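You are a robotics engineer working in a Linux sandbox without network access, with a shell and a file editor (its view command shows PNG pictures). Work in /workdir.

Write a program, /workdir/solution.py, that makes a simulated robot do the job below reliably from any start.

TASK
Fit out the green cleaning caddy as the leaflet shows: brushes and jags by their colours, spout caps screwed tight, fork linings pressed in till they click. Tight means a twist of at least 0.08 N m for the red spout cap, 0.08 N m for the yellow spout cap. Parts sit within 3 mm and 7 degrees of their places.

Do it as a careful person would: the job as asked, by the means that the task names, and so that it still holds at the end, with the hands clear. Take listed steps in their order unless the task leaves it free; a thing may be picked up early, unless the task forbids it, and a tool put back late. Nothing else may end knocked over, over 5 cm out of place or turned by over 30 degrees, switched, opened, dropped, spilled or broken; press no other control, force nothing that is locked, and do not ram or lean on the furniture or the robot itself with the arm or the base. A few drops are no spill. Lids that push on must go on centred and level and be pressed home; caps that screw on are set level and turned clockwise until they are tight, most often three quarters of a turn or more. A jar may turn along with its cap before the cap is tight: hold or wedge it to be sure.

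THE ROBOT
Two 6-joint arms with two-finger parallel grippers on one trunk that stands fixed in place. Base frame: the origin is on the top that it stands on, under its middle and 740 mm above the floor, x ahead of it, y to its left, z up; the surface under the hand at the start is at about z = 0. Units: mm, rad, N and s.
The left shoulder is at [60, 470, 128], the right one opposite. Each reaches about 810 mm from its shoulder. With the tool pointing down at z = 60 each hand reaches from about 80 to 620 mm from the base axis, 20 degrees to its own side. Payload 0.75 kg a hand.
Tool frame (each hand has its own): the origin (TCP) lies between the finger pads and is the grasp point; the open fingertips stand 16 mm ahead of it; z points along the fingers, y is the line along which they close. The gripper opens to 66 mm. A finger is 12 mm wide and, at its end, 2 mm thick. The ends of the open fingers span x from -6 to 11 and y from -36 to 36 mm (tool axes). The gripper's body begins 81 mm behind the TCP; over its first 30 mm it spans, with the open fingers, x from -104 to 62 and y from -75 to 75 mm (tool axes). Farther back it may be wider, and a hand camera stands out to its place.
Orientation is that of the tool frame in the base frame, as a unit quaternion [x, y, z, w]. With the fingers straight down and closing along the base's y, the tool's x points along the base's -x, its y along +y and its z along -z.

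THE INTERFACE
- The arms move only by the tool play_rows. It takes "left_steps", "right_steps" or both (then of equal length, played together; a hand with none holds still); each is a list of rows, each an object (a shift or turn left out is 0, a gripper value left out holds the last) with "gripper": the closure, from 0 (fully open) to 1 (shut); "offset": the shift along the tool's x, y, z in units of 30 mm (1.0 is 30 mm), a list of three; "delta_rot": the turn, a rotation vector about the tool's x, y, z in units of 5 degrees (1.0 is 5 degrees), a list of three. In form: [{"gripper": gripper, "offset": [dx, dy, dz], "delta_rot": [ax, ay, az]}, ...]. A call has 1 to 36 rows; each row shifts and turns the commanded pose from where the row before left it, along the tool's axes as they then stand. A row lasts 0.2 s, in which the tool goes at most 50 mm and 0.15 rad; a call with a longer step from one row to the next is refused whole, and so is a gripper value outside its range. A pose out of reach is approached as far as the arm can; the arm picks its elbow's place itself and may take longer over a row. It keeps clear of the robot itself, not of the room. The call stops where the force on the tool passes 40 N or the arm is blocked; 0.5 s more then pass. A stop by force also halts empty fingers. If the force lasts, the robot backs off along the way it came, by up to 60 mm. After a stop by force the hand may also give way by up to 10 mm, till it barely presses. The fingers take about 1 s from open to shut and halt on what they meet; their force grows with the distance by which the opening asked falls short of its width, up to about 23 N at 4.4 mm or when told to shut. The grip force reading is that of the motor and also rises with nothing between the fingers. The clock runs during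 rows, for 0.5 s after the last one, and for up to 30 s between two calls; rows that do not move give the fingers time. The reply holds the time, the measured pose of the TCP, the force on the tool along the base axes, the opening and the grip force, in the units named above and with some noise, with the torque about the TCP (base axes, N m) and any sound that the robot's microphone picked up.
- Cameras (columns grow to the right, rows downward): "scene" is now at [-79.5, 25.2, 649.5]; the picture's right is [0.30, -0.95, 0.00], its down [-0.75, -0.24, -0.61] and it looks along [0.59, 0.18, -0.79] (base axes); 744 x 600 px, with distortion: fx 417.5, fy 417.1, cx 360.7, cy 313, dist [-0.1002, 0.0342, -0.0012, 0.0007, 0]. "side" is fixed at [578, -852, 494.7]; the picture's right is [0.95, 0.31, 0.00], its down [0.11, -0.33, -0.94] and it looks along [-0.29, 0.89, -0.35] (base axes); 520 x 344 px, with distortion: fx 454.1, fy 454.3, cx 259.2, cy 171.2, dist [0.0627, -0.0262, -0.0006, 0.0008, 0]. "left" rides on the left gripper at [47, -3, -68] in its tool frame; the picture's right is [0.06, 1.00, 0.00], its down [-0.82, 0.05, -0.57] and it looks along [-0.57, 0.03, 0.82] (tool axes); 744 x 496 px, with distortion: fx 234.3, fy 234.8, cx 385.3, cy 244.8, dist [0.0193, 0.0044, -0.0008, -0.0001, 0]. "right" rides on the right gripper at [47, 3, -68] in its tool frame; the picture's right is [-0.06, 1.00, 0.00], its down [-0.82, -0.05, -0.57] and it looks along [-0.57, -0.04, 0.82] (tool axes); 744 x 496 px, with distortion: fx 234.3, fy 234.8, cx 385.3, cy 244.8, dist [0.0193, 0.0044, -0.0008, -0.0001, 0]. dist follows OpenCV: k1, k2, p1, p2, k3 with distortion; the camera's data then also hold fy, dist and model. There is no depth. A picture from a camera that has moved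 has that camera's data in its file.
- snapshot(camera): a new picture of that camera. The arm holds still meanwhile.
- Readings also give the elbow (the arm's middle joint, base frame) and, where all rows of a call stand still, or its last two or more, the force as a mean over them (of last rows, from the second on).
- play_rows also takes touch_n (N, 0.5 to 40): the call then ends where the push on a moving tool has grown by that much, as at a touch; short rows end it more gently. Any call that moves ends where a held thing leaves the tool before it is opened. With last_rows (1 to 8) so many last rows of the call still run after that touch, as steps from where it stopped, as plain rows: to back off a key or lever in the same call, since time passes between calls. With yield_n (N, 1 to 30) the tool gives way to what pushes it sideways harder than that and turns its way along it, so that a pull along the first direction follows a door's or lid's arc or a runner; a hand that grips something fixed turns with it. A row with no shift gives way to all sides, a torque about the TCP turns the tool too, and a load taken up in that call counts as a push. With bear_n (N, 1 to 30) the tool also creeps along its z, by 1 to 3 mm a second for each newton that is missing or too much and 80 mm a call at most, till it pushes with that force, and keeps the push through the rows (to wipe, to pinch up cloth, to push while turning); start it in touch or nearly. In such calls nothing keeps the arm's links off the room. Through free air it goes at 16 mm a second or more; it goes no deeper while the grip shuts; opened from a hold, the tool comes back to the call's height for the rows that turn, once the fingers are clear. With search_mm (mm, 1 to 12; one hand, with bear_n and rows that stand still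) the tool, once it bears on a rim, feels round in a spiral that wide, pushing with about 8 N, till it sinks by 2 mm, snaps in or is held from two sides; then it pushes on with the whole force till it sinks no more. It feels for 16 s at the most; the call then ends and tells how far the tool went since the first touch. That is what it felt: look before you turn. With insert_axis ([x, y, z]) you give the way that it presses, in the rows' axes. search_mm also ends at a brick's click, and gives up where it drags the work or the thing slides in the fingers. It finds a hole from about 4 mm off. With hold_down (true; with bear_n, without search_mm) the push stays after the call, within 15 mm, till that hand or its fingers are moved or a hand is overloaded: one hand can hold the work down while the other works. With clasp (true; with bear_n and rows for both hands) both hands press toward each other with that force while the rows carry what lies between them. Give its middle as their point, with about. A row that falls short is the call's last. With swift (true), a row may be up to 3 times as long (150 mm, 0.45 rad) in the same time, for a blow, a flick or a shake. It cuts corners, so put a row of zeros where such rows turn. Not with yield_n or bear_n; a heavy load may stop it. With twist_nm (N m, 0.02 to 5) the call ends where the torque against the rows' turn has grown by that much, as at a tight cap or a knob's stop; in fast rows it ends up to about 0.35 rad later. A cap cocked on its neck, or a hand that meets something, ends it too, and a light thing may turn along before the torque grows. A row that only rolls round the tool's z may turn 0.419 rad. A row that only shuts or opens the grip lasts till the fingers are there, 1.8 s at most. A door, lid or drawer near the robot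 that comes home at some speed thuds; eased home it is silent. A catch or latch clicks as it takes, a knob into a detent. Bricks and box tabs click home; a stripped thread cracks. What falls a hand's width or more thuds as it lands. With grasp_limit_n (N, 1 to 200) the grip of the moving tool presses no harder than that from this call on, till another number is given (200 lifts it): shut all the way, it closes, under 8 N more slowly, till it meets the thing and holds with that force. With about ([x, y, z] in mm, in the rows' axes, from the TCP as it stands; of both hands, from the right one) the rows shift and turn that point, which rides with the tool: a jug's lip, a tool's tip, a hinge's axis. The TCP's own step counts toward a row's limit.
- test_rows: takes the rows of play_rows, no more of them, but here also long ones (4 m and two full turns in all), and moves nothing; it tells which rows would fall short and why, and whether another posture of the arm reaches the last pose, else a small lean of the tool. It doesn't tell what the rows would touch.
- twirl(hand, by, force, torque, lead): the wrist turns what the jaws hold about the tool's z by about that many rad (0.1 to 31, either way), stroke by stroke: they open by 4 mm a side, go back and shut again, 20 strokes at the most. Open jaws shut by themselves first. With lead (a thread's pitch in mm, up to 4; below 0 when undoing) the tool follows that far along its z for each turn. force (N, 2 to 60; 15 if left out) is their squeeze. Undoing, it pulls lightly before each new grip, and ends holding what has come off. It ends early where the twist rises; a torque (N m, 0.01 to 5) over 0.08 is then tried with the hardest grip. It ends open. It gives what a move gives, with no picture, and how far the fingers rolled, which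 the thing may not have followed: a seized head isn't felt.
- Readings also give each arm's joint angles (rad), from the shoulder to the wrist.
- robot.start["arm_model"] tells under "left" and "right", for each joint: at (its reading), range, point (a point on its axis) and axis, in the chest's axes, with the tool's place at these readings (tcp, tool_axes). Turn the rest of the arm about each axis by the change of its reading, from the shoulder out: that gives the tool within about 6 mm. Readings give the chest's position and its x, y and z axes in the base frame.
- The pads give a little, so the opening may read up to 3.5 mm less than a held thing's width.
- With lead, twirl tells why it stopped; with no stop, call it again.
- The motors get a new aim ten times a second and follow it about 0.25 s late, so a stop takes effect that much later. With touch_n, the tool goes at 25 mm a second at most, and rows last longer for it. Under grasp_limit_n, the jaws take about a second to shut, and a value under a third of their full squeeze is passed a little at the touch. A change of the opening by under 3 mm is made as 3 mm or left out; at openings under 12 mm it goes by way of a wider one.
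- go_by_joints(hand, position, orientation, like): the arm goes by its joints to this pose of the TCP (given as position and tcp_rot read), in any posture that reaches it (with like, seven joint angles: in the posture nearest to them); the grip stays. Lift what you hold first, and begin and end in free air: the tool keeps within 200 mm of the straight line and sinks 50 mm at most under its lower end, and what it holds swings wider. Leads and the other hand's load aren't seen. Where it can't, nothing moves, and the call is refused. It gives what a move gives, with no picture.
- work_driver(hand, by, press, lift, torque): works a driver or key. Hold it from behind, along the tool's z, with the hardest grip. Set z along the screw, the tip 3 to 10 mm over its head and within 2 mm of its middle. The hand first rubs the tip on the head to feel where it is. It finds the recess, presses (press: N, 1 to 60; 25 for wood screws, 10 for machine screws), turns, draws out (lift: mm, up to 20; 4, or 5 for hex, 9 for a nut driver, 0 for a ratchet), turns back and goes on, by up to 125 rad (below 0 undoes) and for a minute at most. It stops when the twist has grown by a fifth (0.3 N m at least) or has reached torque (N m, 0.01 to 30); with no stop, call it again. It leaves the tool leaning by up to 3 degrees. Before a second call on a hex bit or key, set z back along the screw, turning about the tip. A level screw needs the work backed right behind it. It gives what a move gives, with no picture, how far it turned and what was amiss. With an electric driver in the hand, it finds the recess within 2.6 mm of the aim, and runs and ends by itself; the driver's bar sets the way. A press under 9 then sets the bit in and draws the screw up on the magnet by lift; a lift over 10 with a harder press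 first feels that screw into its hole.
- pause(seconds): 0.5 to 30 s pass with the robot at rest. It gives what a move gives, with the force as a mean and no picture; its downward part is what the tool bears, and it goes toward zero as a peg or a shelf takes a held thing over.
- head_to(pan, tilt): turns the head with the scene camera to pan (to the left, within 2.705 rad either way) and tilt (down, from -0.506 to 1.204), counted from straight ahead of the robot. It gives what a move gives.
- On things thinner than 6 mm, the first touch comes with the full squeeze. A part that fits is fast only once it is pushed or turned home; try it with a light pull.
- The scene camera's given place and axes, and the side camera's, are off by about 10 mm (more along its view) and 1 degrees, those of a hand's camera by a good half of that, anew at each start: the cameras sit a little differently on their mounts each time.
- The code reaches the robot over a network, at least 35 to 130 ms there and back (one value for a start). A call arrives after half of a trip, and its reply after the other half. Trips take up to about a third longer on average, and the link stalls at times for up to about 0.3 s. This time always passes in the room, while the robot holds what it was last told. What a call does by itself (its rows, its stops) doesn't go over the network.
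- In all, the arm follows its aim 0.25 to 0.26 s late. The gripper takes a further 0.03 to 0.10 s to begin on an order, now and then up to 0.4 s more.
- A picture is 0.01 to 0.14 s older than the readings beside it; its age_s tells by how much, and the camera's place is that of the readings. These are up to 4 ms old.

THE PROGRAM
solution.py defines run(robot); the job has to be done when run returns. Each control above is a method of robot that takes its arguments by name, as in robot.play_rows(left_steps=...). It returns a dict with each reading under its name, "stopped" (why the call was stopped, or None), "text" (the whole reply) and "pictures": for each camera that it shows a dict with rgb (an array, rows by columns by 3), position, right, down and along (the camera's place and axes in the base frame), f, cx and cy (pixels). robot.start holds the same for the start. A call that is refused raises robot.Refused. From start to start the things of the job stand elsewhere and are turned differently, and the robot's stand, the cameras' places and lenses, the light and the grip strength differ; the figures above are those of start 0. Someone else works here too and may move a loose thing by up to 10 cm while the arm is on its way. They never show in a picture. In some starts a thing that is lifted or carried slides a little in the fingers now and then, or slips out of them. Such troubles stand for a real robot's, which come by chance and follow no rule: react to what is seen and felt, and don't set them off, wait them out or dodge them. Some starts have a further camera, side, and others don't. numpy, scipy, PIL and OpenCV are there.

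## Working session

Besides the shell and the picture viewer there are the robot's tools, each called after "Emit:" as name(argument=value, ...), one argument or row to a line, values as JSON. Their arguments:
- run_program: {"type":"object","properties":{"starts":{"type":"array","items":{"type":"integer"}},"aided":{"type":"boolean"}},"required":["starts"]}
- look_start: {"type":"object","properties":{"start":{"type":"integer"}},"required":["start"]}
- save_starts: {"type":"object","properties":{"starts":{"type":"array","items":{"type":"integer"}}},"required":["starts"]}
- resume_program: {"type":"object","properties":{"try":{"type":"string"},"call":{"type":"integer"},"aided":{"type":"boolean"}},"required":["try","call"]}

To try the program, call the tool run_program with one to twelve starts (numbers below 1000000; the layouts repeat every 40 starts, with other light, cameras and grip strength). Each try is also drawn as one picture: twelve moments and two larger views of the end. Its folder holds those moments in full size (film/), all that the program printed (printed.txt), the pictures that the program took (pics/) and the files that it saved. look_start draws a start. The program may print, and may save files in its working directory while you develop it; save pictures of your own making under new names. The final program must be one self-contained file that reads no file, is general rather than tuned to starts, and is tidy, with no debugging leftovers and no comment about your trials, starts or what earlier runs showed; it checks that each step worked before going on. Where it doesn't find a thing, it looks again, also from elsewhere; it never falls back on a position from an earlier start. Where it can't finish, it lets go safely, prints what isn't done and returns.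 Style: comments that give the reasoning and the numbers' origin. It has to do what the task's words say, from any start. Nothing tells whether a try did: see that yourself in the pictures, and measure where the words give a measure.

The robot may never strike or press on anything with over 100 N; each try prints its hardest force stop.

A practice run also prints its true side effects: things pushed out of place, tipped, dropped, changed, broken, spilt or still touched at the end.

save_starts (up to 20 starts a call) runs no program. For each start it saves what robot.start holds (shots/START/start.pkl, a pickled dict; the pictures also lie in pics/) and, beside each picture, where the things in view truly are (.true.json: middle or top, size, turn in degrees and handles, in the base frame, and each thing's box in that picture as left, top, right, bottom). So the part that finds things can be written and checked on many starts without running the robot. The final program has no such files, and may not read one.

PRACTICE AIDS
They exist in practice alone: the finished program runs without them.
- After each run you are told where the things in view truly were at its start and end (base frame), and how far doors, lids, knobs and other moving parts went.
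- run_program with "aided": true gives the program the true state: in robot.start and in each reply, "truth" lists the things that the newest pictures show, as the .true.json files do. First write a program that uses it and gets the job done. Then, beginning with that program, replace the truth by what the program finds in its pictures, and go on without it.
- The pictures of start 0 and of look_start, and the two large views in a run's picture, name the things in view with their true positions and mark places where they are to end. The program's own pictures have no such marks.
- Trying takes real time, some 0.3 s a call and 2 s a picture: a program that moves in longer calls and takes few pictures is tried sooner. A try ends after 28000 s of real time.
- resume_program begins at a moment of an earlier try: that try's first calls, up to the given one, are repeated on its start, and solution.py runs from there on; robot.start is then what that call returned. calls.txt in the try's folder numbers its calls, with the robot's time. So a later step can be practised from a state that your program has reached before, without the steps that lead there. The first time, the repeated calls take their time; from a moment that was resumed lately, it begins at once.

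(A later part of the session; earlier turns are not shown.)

```bash
cd /workdir && ls -la . src dev runs && wc -l src/*.py && cat solution.py && cat dev/core.py dev/hooks.py dev/live.py dev/rec.py
```

```text
.:
total 40
drwxr-xr-x  8 agent agent 4096 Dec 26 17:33 .
drwxr-xr-x 22 root  root  4096 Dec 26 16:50 ..
drwxr-xr-x  3 agent agent 4096 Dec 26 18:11 dev
drwxr-xr-x  2 agent agent 4096 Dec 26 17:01 pics
drwxr-xr-x 12 agent agent 4096 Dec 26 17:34 runs
drwxr-xr-x 42 agent agent 4096 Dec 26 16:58 shots
-rw-r--r--  1 agent agent   90 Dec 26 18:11 solution.py
drwxr-xr-x  2 agent agent 4096 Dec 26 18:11 src
drwxr-xr-x  3 agent agent 4096 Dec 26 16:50 start0

dev:
total 4196
drwxr-xr-x 3 agent agent    4096 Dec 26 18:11 .
drwxr-xr-x 8 agent agent    4096 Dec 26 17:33 ..
drwxr-xr-x 2 agent agent    4096 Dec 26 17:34 __pycache__
-rw-r--r-- 1 agent agent    2383 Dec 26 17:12 bundle.py
-rw-r--r-- 1 agent agent    1120 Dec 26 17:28 cad2.py
-rw-r--r-- 1 agent agent   68434 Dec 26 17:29 caddy.pkl
-rw-r--r-- 1 agent agent    3217 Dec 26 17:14 caddy.py
-rw-r--r-- 1 agent agent     986 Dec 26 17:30 cal5.py
-rw-r--r-- 1 agent agent 2586731 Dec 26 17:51 cols.pkl
-rw-r--r-- 1 agent agent    2960 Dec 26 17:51 cols.py
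-rw-r--r-- 1 agent agent     508 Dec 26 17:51 cols2.py
-rw-r--r-- 1 agent agent     283 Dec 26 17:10 core.py
-rw-r--r-- 1 agent agent    1585 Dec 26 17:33 ex.py
-rw-r--r-- 1 agent agent   14148 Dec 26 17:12 fing.pkl
-rw-r--r-- 1 agent agent    2003 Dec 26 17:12 fing2.py
-rw-r--r-- 1 agent agent    2343 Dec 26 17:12 fing3.py
-rw-r--r-- 1 agent agent    1952 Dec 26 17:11 fingers.py
-rw-r--r-- 1 agent agent 1462786 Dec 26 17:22 fr.pkl
-rw-r--r-- 1 agent agent     691 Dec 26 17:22 fr.py
-rw-r--r-- 1 agent agent     836 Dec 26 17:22 fr2.py
-rw-r--r-- 1 agent agent    1432 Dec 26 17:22 fr3.py
-rw-r--r-- 1 agent agent     460 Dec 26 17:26 fr4.py
-rw-r--r-- 1 agent agent     566 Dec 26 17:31 fr5.py
-rw-r--r-- 1 agent agent    1463 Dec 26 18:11 hooks.py
-rw-r--r-- 1 agent agent     794 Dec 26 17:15 kin0.py
-rw-r--r-- 1 agent agent     919 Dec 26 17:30 kin1.pkl
-rw-r--r-- 1 agent agent    1508 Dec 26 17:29 kin1.py
-rw-r--r-- 1 agent agent     513 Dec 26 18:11 live.py
-rw-r--r-- 1 agent agent     637 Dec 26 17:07 mont.py
-rw-r--r-- 1 agent agent    1097 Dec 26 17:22 plot.py
-rw-r--r-- 1 agent agent    1668 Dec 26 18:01 r3.py
-rw-r--r-- 1 agent agent    2250 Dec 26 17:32 rec.py
-rw-r--r-- 1 agent agent    5316 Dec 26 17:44 shapes.py
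-rw-r--r-- 1 agent agent    2144 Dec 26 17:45 shapes2.py
-rw-r--r-- 1 agent agent    1496 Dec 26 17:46 shapes3.py
-rw-r--r-- 1 agent agent     410 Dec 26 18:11 t1.py
-rw-r--r-- 1 agent agent    3186 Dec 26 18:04 t2.py
-rw-r--r-- 1 agent agent     655 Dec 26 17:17 tab.py
-rw-r--r-- 1 agent agent     372 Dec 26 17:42 v8.py
-rw-r--r-- 1 agent agent    2085 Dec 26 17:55 viz.py
-rw-r--r-- 1 agent agent    3211 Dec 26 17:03 xl.py

runs:
total 48
drwxr-xr-x 12 agent agent 4096 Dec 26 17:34 .
drwxr-xr-x  8 agent agent 4096 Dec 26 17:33 ..
drwxr-xr-x  3 agent agent 4096 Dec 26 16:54 002_start1
drwxr-xr-x  4 agent agent 4096 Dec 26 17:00 004_start0
drwxr-xr-x  4 agent agent 4096 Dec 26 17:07 005_start0
drwxr-xr-x  4 agent agent 4096 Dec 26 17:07 005_start4
drwxr-xr-x  4 agent agent 4096 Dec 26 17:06 005_start8
drwxr-xr-x  4 agent agent 4096 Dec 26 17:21 006_start0
drwxr-xr-x  4 agent agent 4096 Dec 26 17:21 006_start4
drwxr-xr-x  4 agent agent 4096 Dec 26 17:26 007_start4
drwxr-xr-x  4 agent agent 4096 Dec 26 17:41 008_start14
drwxr-xr-x  4 agent agent 4096 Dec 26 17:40 008_start8

src:
total 120
drwxr-xr-x 2 agent agent  4096 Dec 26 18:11 .
drwxr-xr-x 8 agent agent  4096 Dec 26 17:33 ..
-rw-r--r-- 1 agent agent 12579 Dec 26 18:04 10_geometry.py
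-rw-r--r-- 1 agent agent  3791 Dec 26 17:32 20_kinematics.py
-rw-r--r-- 1 agent agent 14214 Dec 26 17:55 30_pictures.py
-rw-r--r-- 1 agent agent  2383 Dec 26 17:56 40_hand.py
-rw-r--r-- 1 agent agent  5926 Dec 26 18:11 45_models.py
-rw-r--r-- 1 agent agent  8090 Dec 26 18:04 47_kinds.py
-rw-r--r-- 1 agent agent  8342 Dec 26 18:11 50_arms.py
-rw-r--r-- 1 agent agent  5484 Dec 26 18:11 55_survey.py
-rw-r--r-- 1 agent agent 10299 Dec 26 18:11 60_world.py
-rw-r--r-- 1 agent agent 16106 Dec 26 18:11 70_planning.py
-rw-r--r-- 1 agent agent  5438 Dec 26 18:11 80_job.py
  304 src/10_geometry.py
   76 src/20_kinematics.py
  249 src/30_pictures.py
   42 src/40_hand.py
  106 src/45_models.py
  127 src/47_kinds.py
  162 src/50_arms.py
   89 src/55_survey.py
  180 src/60_world.py
  268 src/70_planning.py
  116 src/80_job.py
 1719 total
import sys
sys.path.insert(0,'/workdir/dev')
import live
def run(robot): live.live(robot)
"""Loads the source modules into one namespace."""
import os
os.environ.setdefault('OPENBLAS_NUM_THREADS','1')
import glob as _g
for _f in sorted(_g.glob('/workdir/src/*.py')):
    exec(compile(open(_f).read(),_f,'exec'))
np.set_printoptions(precision=2,suppress=True,linewidth=170)
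"""Logging hooks for the DEV lines."""
import time as _time, json as _json, glob as _glob, os as _os, re as _re
ROBOT=[None]; TRUE0=[]
def note(*a):
    if ROBOT[0] is not None: ROBOT[0].note('%5.0f'%_time.process_time(),*a)
def pose_text(T): return '(%.1f,%.1f,%.1f t%.1f a%d y%.1f)'%(*T[:3,3],np.degrees(np.arccos(min(1,abs(T[2,2])))),np.degrees(np.arctan2(T[1,2],T[0,2])),np.degrees(np.arctan2(-T[0,1],T[1,1])))
_NAMES={'three colour tip block':'tip block','patch tin':'patch tin','brass rod guide':'brass guide','wooden rod handle':'rod handle','caddy fork':'fork','orange fork lining':'fork lining','square solvent bottle':'solvent bottle','square oil bottle':'oil bottle','red spout cap':'red cap','yellow spout cap':'yellow cap'}
for _c in('red','yellow','blue'): _NAMES[_c+' bore brush']=_c+' brush';_NAMES[_c+' patch jag']=_c+' jag'
def load_truth(s):
    TRUE0[:]=[t for f in _glob.glob(f'/workdir/shots/{s%40}/pics/*.true.json') for t in _json.load(open(f))['things']]
def show(part,m):
    if m.pose is None: return 'none'
    c=apply(m.pose,part.kind.solid.centre);T=m.pose.copy();T[:3,3]=c;s=pose_text(T)+' lean'*int(bool(m.leaning))+' DOWN'*int(m.pose[2,2]<-.7)
    L=[t for t in list(getattr(ROBOT[0],'truth',None) or [])+TRUE0 if _NAMES.get(t['name'])==part.kind.name]
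    if L:
        t=min(L,key=lambda t:np.linalg.norm(c-t['centre']));d=c-t['centre']
        if np.linalg.norm(d)<400: s+=' err %.1f,%.1f,%.1f t%d'%(*d,t['tilt'])
    return s
from core import *
import core,rec,os,re,traceback
exec(open('/workdir/dev/hooks.py').read(),core.__dict__)
def go(robot,start):
    core.ROBOT[0]=robot;core.load_truth(start);core.run(robot)
def live(robot):
    go(rec.Rec(robot),int(re.search(r'start(\d+)',os.getcwd()).group(1)))
def replay(run,upto=10**9,quiet=False):
    r=rec.Replay(run,upto);r.quiet=quiet;core.ROBOT[0]=r;core.load_truth(int(re.search(r'start(\d+)',run).group(1)));job=core.Job(r)
    try: job.run()
    except r.End: pass
    return job
"""Recording wrapper round the robot, and a replay of such a record."""
import pickle,time,os,json,glob,numpy as np,cv2
class Rec:
    def __init__(s,robot):
        s._r=robot;s.Refused=robot.Refused;s.start=robot.start;s.n=0;s.f=open('rec.pkl','wb');s.log=open('log.txt','w');s.t=robot.start.get('t',0);s.truth=robot.start.get('truth')
        s._put(('start',{},robot.start))
    def _put(s,x):
        n,a,r=x
        if isinstance(r,dict):
            r=dict(r);r['pictures']={c:{**p,'rgb':cv2.imencode('.png',np.ascontiguousarray(p['rgb']),[cv2.IMWRITE_PNG_COMPRESSION,1])[1]} for c,p in r.get('pictures',{}).items()}
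        pickle.dump((n,a,r),s.f);s.f.flush()
    def note(s,*a): print('%4d %6.1f'%(s.n,s.t),*a,file=s.log,flush=True)
    def __getattr__(s,name):
        def f(**a):
            s.n+=1
            try: r=getattr(s._r,name)(**a)
            except s.Refused as e:
                s._put((name,a,str(e)));s.note('REFUSED',name,e);raise
            s._put((name,a,r));s.t=r.get('t',s.t);s.truth=r.get('truth',s.truth)
            if r.get('stopped'): s.note('STOP',name,r['stopped'])
            return r
        return f
def records(run):
    f=open(run if '/' in run else f'/workdir/runs/{run}/rec.pkl','rb')
    while True:
        try: n,a,r=pickle.load(f)
        except EOFError: return
        yield n,a,r
def decode(r):
    if isinstance(r,dict):
        for p in r['pictures'].values(): p['rgb']=cv2.imdecode(p['rgb'],1)
    return r
class Replay:
    class Refused(Exception): pass
    class End(BaseException): pass
    def __init__(s,run,upto=10**9):
        s.g=records(run);s.start=decode(next(s.g)[2]);s.n=0;s.t=0;s.truth=s.start.get('truth');s.upto=upto;s.quiet=False
    def note(s,*a):
        if not s.quiet: print('%4d %6.1f'%(s.n,s.t),*a)
    def __getattr__(s,name):
        def f(**a):
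            s.n+=1
            x=next(s.g,None)
            if x is None or s.n>s.upto: raise s.End()
            if x[0]!=name: print('diverged at',s.n,name,x[0]);raise s.End()
            if isinstance(x[2],str): raise s.Refused(x[2])
            r=decode(x[2]);s.t=r.get('t',s.t);s.truth=r.get('truth',s.truth)
            if r.get('stopped'): s.note('STOP',name,r['stopped'])
            return r
        return f
```

```bash
cd /workdir && cat src/10_geometry.py src/20_kinematics.py
```

```text
import collections
import functools
import itertools

import cv2
import numpy as np
from scipy.sparse.csgraph import dijkstra
from scipy.spatial import ConvexHull
from scipy.spatial.transform import Rotation

cv2.setNumThreads(1)


# ======================================================================================
# Poses (4 x 4 matrices, mm and rad) and solids made of convex pieces
# ======================================================================================

EX, EY, EZ = np.eye(3)
DEG = np.pi / 180


def unit(v):
    v = np.asarray(v, float)
    return v / np.maximum(np.linalg.norm(v, axis=-1, keepdims=True), 1e-12)


def shift(x=0.0, y=0.0, z=0.0):
    T = np.eye(4)
    T[:3, 3] = x, y, z
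    return T


def turn(rotvec):
    T = np.eye(4)
    T[:3, :3] = cv2.Rodrigues(np.asarray(rotvec, float))[0]
    return T


def rot_x(angle):
    return turn(EX * angle)


def rot_y(angle):
    return turn(EY * angle)


def rot_z(angle):
    return turn(EZ * angle)


def step(v):
    """The pose for six numbers: a shift and a rotation vector."""
    T = turn(v[3:6])
    T[:3, 3] = v[:3]
    return T


def unstep(T):
    return np.r_[T[:3, 3], Rotation.from_matrix(T[:3, :3]).as_rotvec()]


def inv(T):
    U = T.copy()
    U[..., :3, :3] = np.swapaxes(T[..., :3, :3], -1, -2)
    U[..., :3, 3:] = -U[..., :3, :3] @ T[..., :3, 3:]
    return U


def apply(T, points):
    return np.asarray(points) @ T[:3, :3].T + T[:3, 3]


def nudged(T, v):
    """T shifted and turned about its own origin, both along the outer frame's axes."""
    U = turn(v[3:6]) @ T
    U[:3, 3] = T[:3, 3] + v[:3]
    return U


def difference(A, B):
    """The six numbers v for which nudged(B, v) is A."""
    return np.r_[A[:3, 3] - B[:3, 3], Rotation.from_matrix(A[:3, :3] @ B[:3, :3].T).as_rotvec()]


def apart(A, B):
    """Distance and angle between two poses."""
    v = difference(A, B)
    return np.linalg.norm(v[:3]), np.linalg.norm(v[3:])


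def angle_between(a, b):
    return np.arccos(np.clip(unit(a) @ unit(b), -1, 1))


def swing(a, b):
    """The smallest rotation vector that turns direction a into direction b."""
    return unit(np.cross(a, b)) * angle_between(a, b)


class Piece:
    """A convex body: its corners, its face planes (n, d with n.x + d <= 0 inside) and colour."""

    def __init__(self, corners, colour=None):
        self.corners = np.asarray(corners, float)
        self.colour = colour
        self.hull = ConvexHull(self.corners)
        _, first = np.unique(np.round(self.hull.equations, 4) + 0.0, axis=0, return_index=True)
        self.planes = self.hull.equations[first]
        self.centre = (self.corners.min(0) + self.corners.max(0)) / 2
        self.radius = np.linalg.norm(self.corners - self.centre, axis=1).max()

    def distance(self, points):
        """Signed distance; near an outer edge it errs on the short, safe side."""
        return (points @ self.planes[:, :3].T + self.planes[:, 3]).max(-1)

    def fences(self):
        """Planes that touch the piece: its faces, and a fan of them round every sharp edge."""
        fans = [unit(n + (m - n) * share) for _, _, n, m in self.edges() if n @ m < 0.8 for share in (0.3, 0.5, 0.7)]
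        normals = unit(np.unique(np.round(list(self.planes[:, :3]) + fans, 3) + 0.0, axis=0))
        return np.c_[normals, -(self.corners @ normals.T).max(0)]

    def gap(self, poses, other):
        """The distance to another piece at each of some poses in its frame; never too long."""
        def beyond(fences, corners):
            return (fences @ corners).min(2).max(1)
        ours, theirs = (np.c_[piece.corners, np.ones(len(piece.corners))].T for piece in (self, other))
        return np.maximum(beyond(other.fences, poses @ ours), beyond(self.fences, inv(poses) @ theirs))

    def hides(self, eye, points, margin):
        """Which sight lines from the eye to the points pass through the piece, grown by margin."""
        near = self.planes[:, :3] @ eye + self.planes[:, 3] - margin
        far = points @ self.planes[:, :3].T + self.planes[:, 3] - margin
        with np.errstate(divide="ignore", invalid="ignore"):
            crossing = near / (near - far)
        enter = np.where(near > 0, np.where(far < 0, crossing, 2.0), 0.0).max(1)
        leave = np.where((near <= 0) & (far > 0), crossing, 1.0).min(1)
        return enter < leave

    def top(self, xy, pose):
        """The height over these places of the piece at a pose; minus infinity beside it."""
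        planes = self.planes @ inv(pose)
        up = planes[planes[:, 2] > 0.01]
        z = (-(xy @ up[:, :2].T + up[:, 3]) / up[:, 2]).min(1)
        return np.where((np.c_[xy, z] @ planes[:, :3].T + planes[:, 3]).max(1) < 0.01, z, -np.inf)

    def scatter(self, spacing):
        """Points spread evenly over the faces, and their normals."""
        a, b, c = self.corners[self.hull.simplices].transpose(1, 0, 2)
        run = np.cumsum(np.linalg.norm(np.cross(b - a, c - a), axis=1) / 2)
        ranks = np.arange(0.5, max(run[-1] / spacing ** 2, 8))
        face = np.searchsorted(run, ranks / (ranks[-1] + 0.5) * run[-1])
        shares = np.outer(ranks, (0.7549, 0.5698)) % 1  # steps by the plastic number never bunch up
        shares = np.where(shares.sum(1, keepdims=True) > 1, 1 - shares, shares)
        return a[face] + shares[:, :1] * (b - a)[face] + shares[:, 1:] * (c - a)[face], self.hull.equations[face, :3]

    def edges(self):
        """Each edge as its two ends and the normals of the two faces that meet in it."""
        normals = self.hull.equations[:, :3]
        for i, neighbours in enumerate(self.hull.neighbors):
            for k, j in enumerate(neighbours):
                if j > i and normals[i] @ normals[j] < 0.9999:
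                    a, b = self.corners[np.delete(self.hull.simplices[i], k)]
                    yield a, b, normals[i], normals[j]


def box(xs, ys, zs, colour=None, bevel=0.0):
    corners = np.array(list(itertools.product(xs, ys, zs)), float)
    if bevel:
        inward = np.sign(corners.mean(0) - corners) * bevel
        corners = np.vstack([corners + inward * keep for keep in 1 - np.eye(3)])
    return Piece(corners, colour)


def prism(outline, ys, colour=None):
    """A convex outline in x and z, drawn out along y."""
    return Piece([(x, y, z) for x, z in outline for y in ys], colour)


def ring(radius, z, at=(0, 0), sides=24):
    angles = np.arange(sides) * 2 * np.pi / sides
    radius = radius * 2 / (1 + np.cos(np.pi / sides))  # as much outside the circle as inside
    return np.c_[at[0] + radius * np.cos(angles), at[1] + radius * np.sin(angles), np.full(sides, z)]


def lathe(profile, colour=None, at=(0, 0), sides=24):
    """A convex profile of (radius, z) turned about the vertical."""
    return Piece(np.vstack([ring(r, z, at, sides) for r, z in profile]), colour)


def rectangle(centre, size, z):
    signs = np.array([(-1, -1), (1, -1), (1, 1), (-1, 1)])
    return np.c_[np.add(centre, signs * np.divide(size, 2)), np.full(4, z)]


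class Mark:
    """An outline on a face (a hole's rim, a label) or, with two points, a single line."""

    def __init__(self, points, normal, colour=None):
        self.points, self.normal, self.colour = np.asarray(points, float), unit(normal), colour

    def covers(self, points):
        sides = np.cross(np.roll(self.points, -1, 0) - self.points, points[:, None] - self.points) @ self.normal
        return (np.abs((points - self.points[0]) @ self.normal) < 0.1) & ((sides > 0).all(1) | (sides < 0).all(1))

    def edges(self):
        count = len(self.points)
        for i in range(count if count > 2 else 1):
            yield self.points[i], self.points[(i + 1) % count], self.normal, self.normal


Edges = collections.namedtuple("Edges", "points spans face1 face2 sharp")


class Solid:
    """Convex pieces and marks, with sample points along every edge that a picture may show.

    An edge shows where it is the outline as seen from the camera. If it is sharp it shows
    between two visible faces too, unless `rounded` says that the real edges are eased.
    """

    def __init__(self, pieces, marks=(), spacing=2.0, rounded=False):
        self.pieces, self.marks = list(pieces), list(marks)
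        self.corners = np.vstack([piece.corners for piece in self.pieces])
        self.centre = (self.corners.min(0) + self.corners.max(0)) / 2
        self.radius = np.linalg.norm(self.corners - self.centre, axis=1).max()
        self.spacing, self.rounded = spacing, rounded

    def edges(self):
        rows = []
        for owner in self.pieces + self.marks:
            is_mark = isinstance(owner, Mark)
            for a, b, n1, n2 in owner.edges():
                length = np.linalg.norm(b - a)
                count = max(1, round(length / self.spacing))
                sharp = is_mark or (n1 @ n2 < 0.6 and not self.rounded)
                rows += [(*(a + (b - a) * (k + 0.5) / count), *((b - a) / count), *n1, *n2, sharp, is_mark)
                         for k in range(count)]
        rows = np.array(rows)
        # A seam where one piece lies against another is no edge of the whole.
        buried = np.zeros(len(rows), bool)
        for face, other in ((6, 9), (9, 6)):
            n, m = rows[:, face:face + 3], rows[:, other:other + 3]
            inward = -unit(m - n * (m * n).sum(1, keepdims=True))
            buried |= self.distance(rows[:, :3] + 0.2 * n + 0.05 * inward) < 0
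        rows = rows[~buried | (rows[:, 13] > 0)]
        return Edges(*(part.copy() for part in np.split(rows[:, :12], 4, axis=1)), rows[:, 12] > 0)

    def distance(self, points):
        return np.min([piece.distance(points) for piece in self.pieces], axis=0)

    def skin(self):
        """Some 600 points on the surface, with their normals and the index of their colour."""
        spacing = np.sqrt(sum(piece.hull.area for piece in self.pieces) / 600)
        scattered = [piece.scatter(spacing) for piece in self.pieces]
        colours = np.concatenate([[COLOURS.index(piece.colour)] * len(points) for piece, (points, _) in zip(self.pieces, scattered)])
        points, normals = map(np.vstack, zip(*scattered))
        for mark in self.marks:
            if mark.colour:
                colours[mark.covers(points)] = COLOURS.index(mark.colour)
        bare = self.distance(points + 0.3 * normals) > 0
        return points[bare], normals[bare], colours[bare]

    def hides(self, eye, points, margin):
        hidden = np.zeros(len(points), bool)
        rays = unit(points - eye)
        for piece in self.pieces:
            to_centre = piece.centre - eye
            close = to_centre @ to_centre - (rays @ to_centre) ** 2 < (piece.radius + abs(margin)) ** 2
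            if close.any():
                hidden[close] |= piece.hides(eye, points[close], margin)
        return hidden

    def seen_from(self, eye):
        """Indices of the edge samples that show from an eye given in the solid's frame."""
        edges = self.edges
        rays = unit(eye - edges.points)
        a, b = np.einsum("ij,ij->i", rays, edges.face1), np.einsum("ij,ij->i", rays, edges.face2)
        shown = np.flatnonzero((a * b < 0) | (edges.sharp & (np.minimum(a, b) > 0.12)))
        return shown[~self.hides(eye, edges.points[shown], -0.3)]

    def moved(self, pose):
        return Solid([Piece(apply(pose, piece.corners)) for piece in self.pieces])

    def gaps(self, poses, obstacles, cap):
        """For each pose, the least distance to some (solid, pose) pairs; exact only from -1 to cap."""
        gap = np.full(len(poses), float(cap))
        centres = np.array([(*piece.centre, 1) for piece in self.pieces])
        radii = np.array([piece.radius for piece in self.pieces])
        middles = (poses @ np.r_[self.centre, 1])[:, :3]
        for solid, at in obstacles:
            close = np.linalg.norm(middles - apply(at, solid.centre), axis=1) < self.radius + solid.radius + cap
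            close = np.flatnonzero(close & (gap > -1))
            local = inv(at) @ poses[close]
            spheres = np.swapaxes(local @ centres.T, 1, 2)[..., :3]
            for other in solid.pieces if len(close) else ():
                least = other.distance(spheres) - radii
                for k in np.flatnonzero(least.min(0) < cap):
                    near = (least[:, k] < gap[close]) & (gap[close] > -1)
                    if near.any():
                        gap[close[near]] = np.minimum(gap[close[near]], self.pieces[k].gap(local[near], other))
        return gap
# ======================================================================================
# The arms' kinematics. Joint angles are those of the right arm; the left one reads its
# waist and its two rolls with the opposite sign. Lengths are those of robot.start["arm_model"].
# ======================================================================================

HANDS = ("left", "right")
SHOULDER = {"left": np.array([60.0, 470.0, 128.0]), "right": np.array([60.0, -470.0, 128.0])}
JOINT_SIGNS = {"left": np.array([-1, 1, 1, -1, 1, -1]), "right": np.ones(6)}
JOINT_RANGE = np.array([(-3.054, 3.054), (-1.815, 1.222), (0.035, 3.107),
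                        (-3.054, 3.054), (-1.833, 2.199), (-3.054, 3.054)])
UPPER_ARM, FOREARM, HAND = np.array([59.55, 0.0, 300.0]), 300.0, 199.8
DOWN = rot_y(np.pi)  # the tool's orientation with the fingers straight down


def spins(axis, angles):
    """Rotation matrices about a coordinate axis (1 for y, 2 for z) for an array of angles."""
    R = np.zeros(np.shape(angles) + (3, 3))
    i, j = (axis + 1) % 3, (axis + 2) % 3
    R[..., axis, axis] = 1
    R[..., i, i] = R[..., j, j] = np.cos(angles)
    R[..., j, i] = np.sin(angles)
    R[..., i, j] = -R[..., j, i]
    return R


def chain(hand, q):
    """Elbow, wrist and the tool's pose for joint angles q (any number of them at once)."""
    q = np.moveaxis(np.asarray(q, float), -1, 0)
    R = spins(2, q[0]) @ spins(1, q[1])
    elbow = SHOULDER[hand] + R @ UPPER_ARM
    R = R @ spins(1, q[2])
    wrist = elbow + FOREARM * R[..., 2]
    tool = np.zeros(q.shape[1:] + (4, 4))
    tool[..., :3, :3] = R @ spins(2, q[3]) @ spins(1, q[4]) @ spins(2, q[5])
    tool[..., :3, 3] = wrist + HAND * tool[..., :3, 2]
    tool[..., 3, 3] = 1
    return elbow, wrist, tool


def forward(hand, q):
    return chain(hand, q)[2]


def inverse(hand, tool):
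    """Joint angles for tool poses, elbow up and wrist bent as at the start; NaN out of reach."""
    wrist = tool[..., :3, 3] - HAND * tool[..., :3, 2] - SHOULDER[hand]
    out, up = np.hypot(wrist[..., 0], wrist[..., 1]), wrist[..., 2]
    upper, kink = np.linalg.norm(UPPER_ARM), np.arctan2(UPPER_ARM[0], UPPER_ARM[2])
    with np.errstate(invalid="ignore"):
        bend = np.arccos((out ** 2 + up ** 2 - upper ** 2 - FOREARM ** 2) / (2 * upper * FOREARM))
    waist = np.arctan2(wrist[..., 1], wrist[..., 0])
    shoulder = np.arctan2(out, up) - np.arctan2(FOREARM * np.sin(bend), upper + FOREARM * np.cos(bend)) - kink
    M = np.swapaxes(spins(2, waist) @ spins(1, shoulder + bend + kink), -1, -2) @ tool[..., :3, :3]
    return np.stack([waist, shoulder, bend + kink, np.arctan2(M[..., 1, 2], M[..., 0, 2]),
                     np.arccos(np.clip(M[..., 2, 2], -1, 1)), np.arctan2(M[..., 2, 1], -M[..., 2, 0])], -1)


def jacobian(hand, q):
    """Shift and turn of the tool per rad of each joint."""
    tools = forward(hand, q + np.vstack([np.zeros(6), np.eye(6) * 1e-5]))
    return np.array([difference(T, tools[0]) for T in tools[1:]]).T / 1e-5


def lead(q, heading):
    """How far the motors' aim must lie ahead for the joints to come to rest at q.

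    The shoulder and elbow sag with the lever of the weight beyond them, and every joint stops
    short by its friction when it comes from one side (heading, -1 to 1). The numbers are fitted
    to the readings after free moves; what is left scatters by 2 to 3 mrad.
    """
    elbow, wrist, tool = chain("left", np.r_[0.0, q[1:]])
    weight = 0.25 * elbow[0] + 0.5 * wrist[0] + 0.25 * tool[0, 3]
    on_shoulder, on_elbow = (weight - SHOULDER["left"][0]) / 1000, (weight - elbow[0]) / 1000
    sag = np.array([0, 35 * on_shoulder, 25 * on_elbow, 0, 0, 0])
    friction = np.array([2.5, 2 + 28 * abs(on_shoulder), 7, 2.7, 3.3, 2.5])
    return (friction * heading - sag) / 1000
```

```bash
cd /workdir && cat src/30_pictures.py src/40_hand.py
```

```text
# ======================================================================================
# Pictures, and fitting a solid's edges to them
# ======================================================================================

# Each surface's colour against that of the mat: log(red / green), log(green / blue) and
# log(brightness), as the mean and the scatter measured under many lights. "pale" is the mat,
# white plastic, paper and steel alike.
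PALETTE = {
    "pale": ((0, 0, -0.1), (0.04, 0.05, 0.5)), "wood": ((0.16, 0.22, -0.2), (0.03, 0.05, 0.3)),
    "green": ((-0.24, 0.09, -0.65), (0.07, 0.05, 0.35)), "black": ((0.04, 0, -1.25), (0.07, 0.08, 0.25)),
    "red": ((0.78, 0.04, -0.5), (0.16, 0.1, 0.35)), "yellow": ((0.14, 0.85, -0.15), (0.06, 0.25, 0.35)),
    "blue": ((-0.28, -0.52, -0.4), (0.15, 0.16, 0.35)), "orange": ((0.57, 0.34, -0.6), (0.07, 0.07, 0.3)),
    "brown": ((0.39, 0.26, -0.7), (0.08, 0.1, 0.3)), "brass": ((0.19, 0.56, -0.45), (0.05, 0.15, 0.3)),
    "copper": ((0.31, 0.2, -0.7), (0.06, 0.08, 0.3)), "walnut": ((0.25, 0.22, -0.8), (0.04, 0.06, 0.2)),
}
COLOURS = list(PALETTE)


def in_sight(eye, points, obstacles, margin):
    """Which points can be seen from the eye past some (solid, pose) pairs."""
    shown, rays = np.ones(len(points), bool), unit(points - eye)
    for solid, pose in obstacles:
        to_centre = apply(pose, solid.centre) - eye
        close = shown & (to_centre @ to_centre - (rays @ to_centre) ** 2 < (solid.radius + abs(margin)) ** 2)
        if close.any():
            back = inv(pose)
            shown[close] = ~solid.hides(apply(back, eye), apply(back, points[close]), margin)
    return shown


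class View:
    """An undistorted picture with its camera's pose (x right, y down, z along the view)."""

    def __init__(self, picture):
        rgb = np.asarray(picture["rgb"])[..., :3]
        self.f, self.centre = float(picture["f"]), np.array([picture["cx"], picture["cy"]], float)
        lens = np.array([[self.f, 0, self.centre[0]], [0, picture.get("fy", self.f), self.centre[1]], [0, 0, 1]])
        ideal = np.array([[self.f, 0, self.centre[0]], [0, self.f, self.centre[1]], [0, 0, 1]])
        self.size = np.array(rgb.shape[1::-1])
        xs, ys = cv2.initUndistortRectifyMap(lens, np.asarray(picture.get("dist", np.zeros(5)), float), None,
                                             ideal, tuple(self.size), cv2.CV_32FC1)
        self.rgb = cv2.remap(rgb, xs, ys, cv2.INTER_CUBIC, borderMode=cv2.BORDER_REPLICATE)
        self.valid = (np.minimum(xs, ys) > 3) & (xs < self.size[0] - 4) & (ys < self.size[1] - 4)
        axes = np.array([picture["right"], picture["down"], picture["along"]], float).T
        self.camera = shift(*picture["position"])
        self.camera[:3, :3] = Rotation.from_matrix(axes).as_matrix()
        self.blockers = []  # (solid, pose in the camera's frame) of what rides with the camera

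    def pixels(self, local):
        """Pixels of points given in the camera's frame."""
        return self.centre + self.f * local[..., :2] / np.maximum(local[..., 2:], 1.0)

    def project(self, points):
        return self.pixels(apply(inv(self.camera), points))

    def rays(self, uv):
        uv = np.asarray(uv, float)
        local = np.concatenate([(uv - self.centre) / self.f, np.ones(uv.shape[:-1] + (1,))], -1)
        return unit(local @ self.camera[:3, :3].T)

    def on_level(self, uv, z):
        """Where the rays through these pixels meet the level z."""
        rays = self.rays(uv)
        return self.camera[:3, 3] + rays * (z - self.camera[2, 3]) / np.minimum(rays[..., 2:], -1e-3)

    def shows(self, points, others=(), margin=1.0):
        """Which points lie in the picture with nothing known in front of them."""
        local = apply(inv(self.camera), points)
        u, v = self.indices(self.pixels(local))
        shown = (local[:, 2] > 15) & self.valid[v, u]
        blockers = [(solid, self.camera @ pose) for solid, pose in self.blockers] + list(others)
        shown[shown] = in_sight(self.camera[:3, 3], points[shown], blockers, margin)
        return shown

    def sample(self, uv, image=None):
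        """The picture's values at a two-dimensional array of pixels."""
        uv = uv.astype(np.float32)
        return cv2.remap(self.rgb if image is None else image, uv[..., 0], uv[..., 1], cv2.INTER_LINEAR,
                         borderMode=cv2.BORDER_REPLICATE).astype(np.float32)

    def balance(self, white):
        """Given the mat's colour in this picture, rates how well each pixel suits each colour."""
        levels = np.arange(4, 256, 8.0)
        ratios = np.stack(np.meshgrid(levels, levels, levels, indexing="ij"), -1).reshape(-1, 3) / white
        logs = np.log(np.c_[ratios, ratios.mean(1)] + 0.12)  # the 0.12 tames the grain of dark pixels
        features = np.c_[logs[:, 0] - logs[:, 1], logs[:, 1] - logs[:, 2], logs[:, 3]]
        likely = np.array([(1 + (((features - mean) / scatter) ** 2).sum(1) / 8) ** -5.5 / np.prod(scatter)
                           for mean, scatter in PALETTE.values()])
        self.suits = np.sqrt(likely / likely.max(0)).astype(np.float32)
        self.codes = ((cv2.GaussianBlur(self.rgb, (0, 0), 0.7) >> 3) @ (1024, 32, 1)).astype(np.uint16)

    def in_colour(self, uv, colours):
        """How well the pixels at samples (the last axis) suit the samples' colours, from 0 to 1."""
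        u, v = self.indices(uv)
        return self.suits[colours, self.codes[v, u]]

    def indices(self, uv):
        return (np.clip(uv[..., k] + 0.5, 0, self.size[k] - 1).astype(int) for k in (0, 1))

    def edge_distance(self):
        """For each of 8 directions, every pixel's distance to the nearest edge running that way."""
        smooth = cv2.GaussianBlur(self.rgb.astype(np.float32), (0, 0), 0.8)
        dx, dy = (cv2.Sobel(smooth, cv2.CV_32F, *d, scale=0.25) for d in ((1, 0), (0, 1)))
        xx, yy, xy = (dx * dx).sum(2), (dy * dy).sum(2), (dx * dy).sum(2)
        normal = 0.5 * np.arctan2(2 * xy, xx - yy)
        contrast = 1000 * np.sqrt(xx + yy) / (smooth.mean(2) + 40)
        thin = cv2.Canny(*((contrast * f(normal)).astype(np.int16) for f in (np.cos, np.sin)), 50, 80, L2gradient=True)
        thin = (thin > 0) & self.valid
        index = normal * 8 / np.pi
        maps = [cv2.distanceTransform((~(thin & (np.abs((index - k + 4) % 8 - 4) < 1))).view(np.uint8), cv2.DIST_L2, 3)
                for k in range(8)]
        return np.minimum(np.array(maps) * 8, 255).astype(np.uint8)  # in eighths of a pixel

    def on_edges(self, uv, across, blur):
        """How well samples (the last axis) lie on edges of their own direction, from 0 to 1."""
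        index = np.round(np.arctan2(across[:, 1], across[:, 0]) * 8 / np.pi).astype(int) % 8
        u, v = self.indices(uv)
        return np.exp(-0.5 * (np.arange(256) / 8 / blur) ** 2).astype(np.float32)[self.edge_distance[index, v, u]]


class Outline:
    """The edge samples of a solid that a view should show, and the edges found across them."""

    def __init__(self, view, solid, pose, others=(), limit=400):
        self.view = view
        shown = solid.seen_from(apply(inv(pose), view.camera[:3, 3]))
        shown = shown[view.shows(apply(pose, solid.edges.points[shown]), others)]
        ends = [view.project(apply(pose, solid.edges.points[shown] + s * solid.edges.spans[shown])) for s in (-0.5, 0.5)]
        # Samples are thinned to an even pitch in the picture, 3 px at the closest.
        run = np.cumsum(np.minimum(np.linalg.norm(ends[1] - ends[0], axis=1), 8.0))
        pitch = max(3.0, run[-1] / limit) if len(run) else 1.0
        keep = np.diff(np.floor(run / pitch), prepend=0) > 0
        self.points = solid.edges.points[shown[keep]]
        self.uv = (ends[0] + ends[1])[keep] / 2
        self.along = unit((ends[1] - ends[0])[keep])
        self.across = self.along[:, ::-1] * (1, -1)

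    def scan(self, reach):
        """Contrast across each sample, pixel by pixel out to reach, relative to the brightness."""
        self.offsets = np.arange(-reach, reach + 1.0)
        line = self.uv[:, None] + self.across[:, None] * np.arange(-reach - 1, reach + 2.0)[:, None]
        colours = np.mean([self.view.sample(line + s * self.along[:, None]) for s in (-1.5, -0.5, 0.5, 1.5)], 0)
        self.slope = np.linalg.norm(colours[:, 2:] - colours[:, :-2], axis=2)
        self.contrast = self.slope / (colours[:, 1:-1].mean(2) + 40)

    def peaks(self):
        """The edges along each scan: their offsets to a fraction of a pixel, and their weights."""
        left, middle, right = self.slope[:, :-2], self.slope[:, 1:-1], self.slope[:, 2:]
        is_peak = (middle > left) & (middle >= right)
        fraction = (right - left) / np.maximum(2 * (2 * middle - left - right), 1e-6)
        return self.offsets[1:-1] + np.where(is_peak, fraction, 0), is_peak * edge_weight(self.contrast[:, 1:-1])

    def best_shift(self, reach):
        """The shift in the picture that puts most samples on an edge."""
        self.scan(int(reach * 1.42) + 1)
        grid = np.array(list(itertools.product(range(-reach, reach + 1), repeat=2)))
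        columns = np.round(grid @ self.across.T - self.offsets[0]).astype(int)
        support = edge_weight(self.contrast)[np.arange(len(self.uv)), columns].mean(1)
        return grid[np.argmax(support * (1 - 0.1 * (grid ** 2).sum(1) / reach ** 2))]

    def misses(self, pose):
        """How far each sample lies across its scan when the solid has this pose."""
        return ((self.view.project(apply(pose, self.points)) - self.uv) * self.across).sum(1)


class Patches:
    """Points of a solid's surface that a view should show, with their colours and weights."""

    def __init__(self, view, solid, pose, others=(), stride=1):
        points, normals, colours = (values[::stride] for values in solid.skin)
        eye = apply(inv(pose), view.camera[:3, 3])
        facing = (unit(eye - points) * normals).sum(1)
        shown = np.flatnonzero(facing > 0.2)
        shown = shown[~solid.hides(eye, points[shown], -0.3)]
        clear = view.shows(apply(pose, points[shown]), others)
        self.share = clear.mean() if len(clear) else 0.0  # of what it turns toward the camera
        shown = shown[clear]
        self.uv, self.colours = view.project(apply(pose, points[shown])), colours[shown]
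        # A small patch of its own colour, a collar or a stripe, says more than its area.
        self.weights = facing[shown] / np.sqrt(np.bincount(self.colours, facing[shown])[self.colours])
        self.weights /= max(self.weights.sum(), 1e-9)
        self.support = view.in_colour(self.uv, self.colours) @ self.weights


def edge_weight(contrast):
    """Grain reaches a contrast of about 0.04; from 0.3 on an edge is beyond doubt."""
    return np.sqrt(np.clip((contrast - 0.04) / 0.26, 0, 1))


class Fit:
    """The pose place(x) of a solid that best explains the edges in some views.

    `spread` is the expected size of each parameter, and `search` is how many pixels the first
    guess may be off. The first view counts as exact; each other one may be off by a pixel or two.
    """

    EDGE_NOISE = 0.5  # px; more than the scatter of one sample, since neighbours err together
    VIEW_SLACK = 1.2  # px

    def __init__(self, views, solid, place, spread, others=(), search=0, reaches=(6, 4, 3), limit=400):
        self.place, self.free = place, len(spread)
        self.spread = np.r_[spread, [self.VIEW_SLACK] * 2 * (len(views) - 1)]
        self.x = np.zeros(len(self.spread))
        self.information = np.zeros((len(self.x), len(self.x)))
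        for reach in ([0] if search else []) + list(reaches):
            outlines = [Outline(view, solid, self.pose, others, limit) for view in views]
            self.outlines = {k: outline for k, outline in enumerate(outlines) if len(outline.uv) >= 6}
            if not self.outlines:
                self.support, self.count = 0.0, 0
                break
            if reach == 0:
                wanted = np.concatenate([o.across @ o.best_shift(search) for o in self.outlines.values()])
                self._solve(wanted[:, None], np.ones((len(wanted), 1)), [np.inf] * 2, 0.05)
                continue
            for outline in self.outlines.values():
                outline.scan(reach + 1)
            offsets, weights = map(np.vstack, zip(*(outline.peaks() for outline in self.outlines.values())))
            self._solve(offsets, weights, np.geomspace(reach * 0.7, max(0.6, reach * 0.2), 4), 1.0)

    @property
    def pose(self):
        return self.place(self.x[:self.free])

    def _misses(self, x):
        pose, slips = self.place(x[:self.free]), np.r_[0, 0, x[self.free:]].reshape(-1, 2)
        return np.concatenate([outline.misses(pose) + outline.across @ slips[k] for k, outline in self.outlines.items()])

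    def _solve(self, offsets, weights, scales, trust):
        """Gauss-Newton steps; each sample follows the likeliest edge within a shrinking scale."""
        now = self._misses(self.x)
        slopes = np.array([(self._misses(self.x + d) - now) / d.sum() for d in np.diag(self.spread * 0.01)]).T
        rows, prior = np.arange(len(now)), np.diag(self.spread ** -2.0)
        for scale in scales:
            likely = weights * np.exp(-0.5 * ((offsets - now[:, None]) / scale) ** 2)
            choice = likely.argmax(1)
            weight = likely[rows, choice] * trust / self.EDGE_NOISE ** 2
            self.information = slopes.T @ (slopes * weight[:, None])
            pull = slopes.T @ (weight * (offsets[rows, choice] - now)) - prior @ self.x
            change = np.linalg.solve(self.information + prior, pull)
            self.x, now = self.x + change, now + slopes @ change
        self.hits = (weights * (np.abs(offsets - now[:, None]) < 1.0)).max(1)
        self.support, self.count = self.hits.mean(), len(now)


def fit_freely(views, solid, pose, spread, others=(), about=(0, 0, 0), **options):
    """Fits shifts along and turns about the base axes; the turns go round the solid's point `about`."""
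    pivot, back = pose @ shift(*about), inv(shift(*about))
    return Fit(views, solid, lambda x: nudged(pivot, x) @ back, spread, others, **options)
# ======================================================================================
# The gripper's shape, measured in the hand cameras' pictures (tool frame)
# ======================================================================================

FULL_OPENING = 66.0


class Setback(Exception):
    """A step did not come off; the job looks again and has another go at it."""


def finger_lines(width):
    """Stretches of the fingers' outline as their own camera sees it, y counted out from the pad."""
    stretches = [((14.56, 15.5, -15), (8.38, 1.8, 16), -0.45, 0.93), ((8.04, 0, 16.08), (-1.56, 0, 16.19), 0.15, 0.85),
                 ((-1.56, 0, 16.19), (-21.69, 5.56, -40), 0.05, 1.1), ((-8.89, 19.85, -30), (-0.15, 9.75, -5), -0.2, 0.2),
                 ((3.11, 1.87, -5), (10.19, 6.34, -43.7), 0.65, 0.93)]
    marks = []
    for side in (1, -1):
        for a, b, *ends in stretches:
            points = np.add(a, np.outer(ends[::side], np.subtract(b, a))) + (0, width / 2, 0)
            marks.append(Mark(points * (1, side, 1), (0.57, 0, -0.82)))
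    return Solid([box((0, 1), (0, 1), (-300, -299))], marks, spacing=1.0)


@functools.lru_cache(maxsize=None)
def fingers(width):
    """Both fingers, a little generous, for what they hide in a picture."""
    blade = [(9, 0, 17), (-2, 0, 17), (9, 2.5, 17), (-2, 2.5, 17), (22, 25, -45), (26, 5, -45), (-24, 5, -45), (-22, 25, -45)]
    root = list(itertools.product((-26, 30), (5, 32), (-40, -66)))
    return Solid([Piece(np.add(corners, (0, width / 2, 0)) * (1, side, 1))
                  for corners in (blade, root) for side in (1, -1)], spacing=50)


@functools.lru_cache(maxsize=None)
def gripper(width):
    """The whole hand up to the wrist. Its body is given 3 mm more than it has, its fingers none."""
    blade = [(8.5, 0, 16), (-2, 0, 16), (8.5, 2.3, 16), (-2, 2.3, 16), (23, 27, -45), (29, 6, -45), (-24, 6, -45), (-21, 27, -45)]
    root = list(itertools.product((-24, 29), (6, 28), (-45, -70)))
    jaws = [Piece(np.add(corners, (0, width / 2, 0)) * (1, side, 1)) for corners in (blade, root) for side in (1, -1)]
    rail, motor = box((-24, 28), (-78, 78), (-67, -103)), box((-60, 25), (-23, 23), (-82, -165))
    cameras = [box((25, 66), (-10, 10), (-66, -95)), box((-115, -57), (-28, 28), (-89, -141))]
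    return Solid(jaws + [rail, motor, box((-40, 40), (-40, 40), (-150, -240))] + cameras)
```

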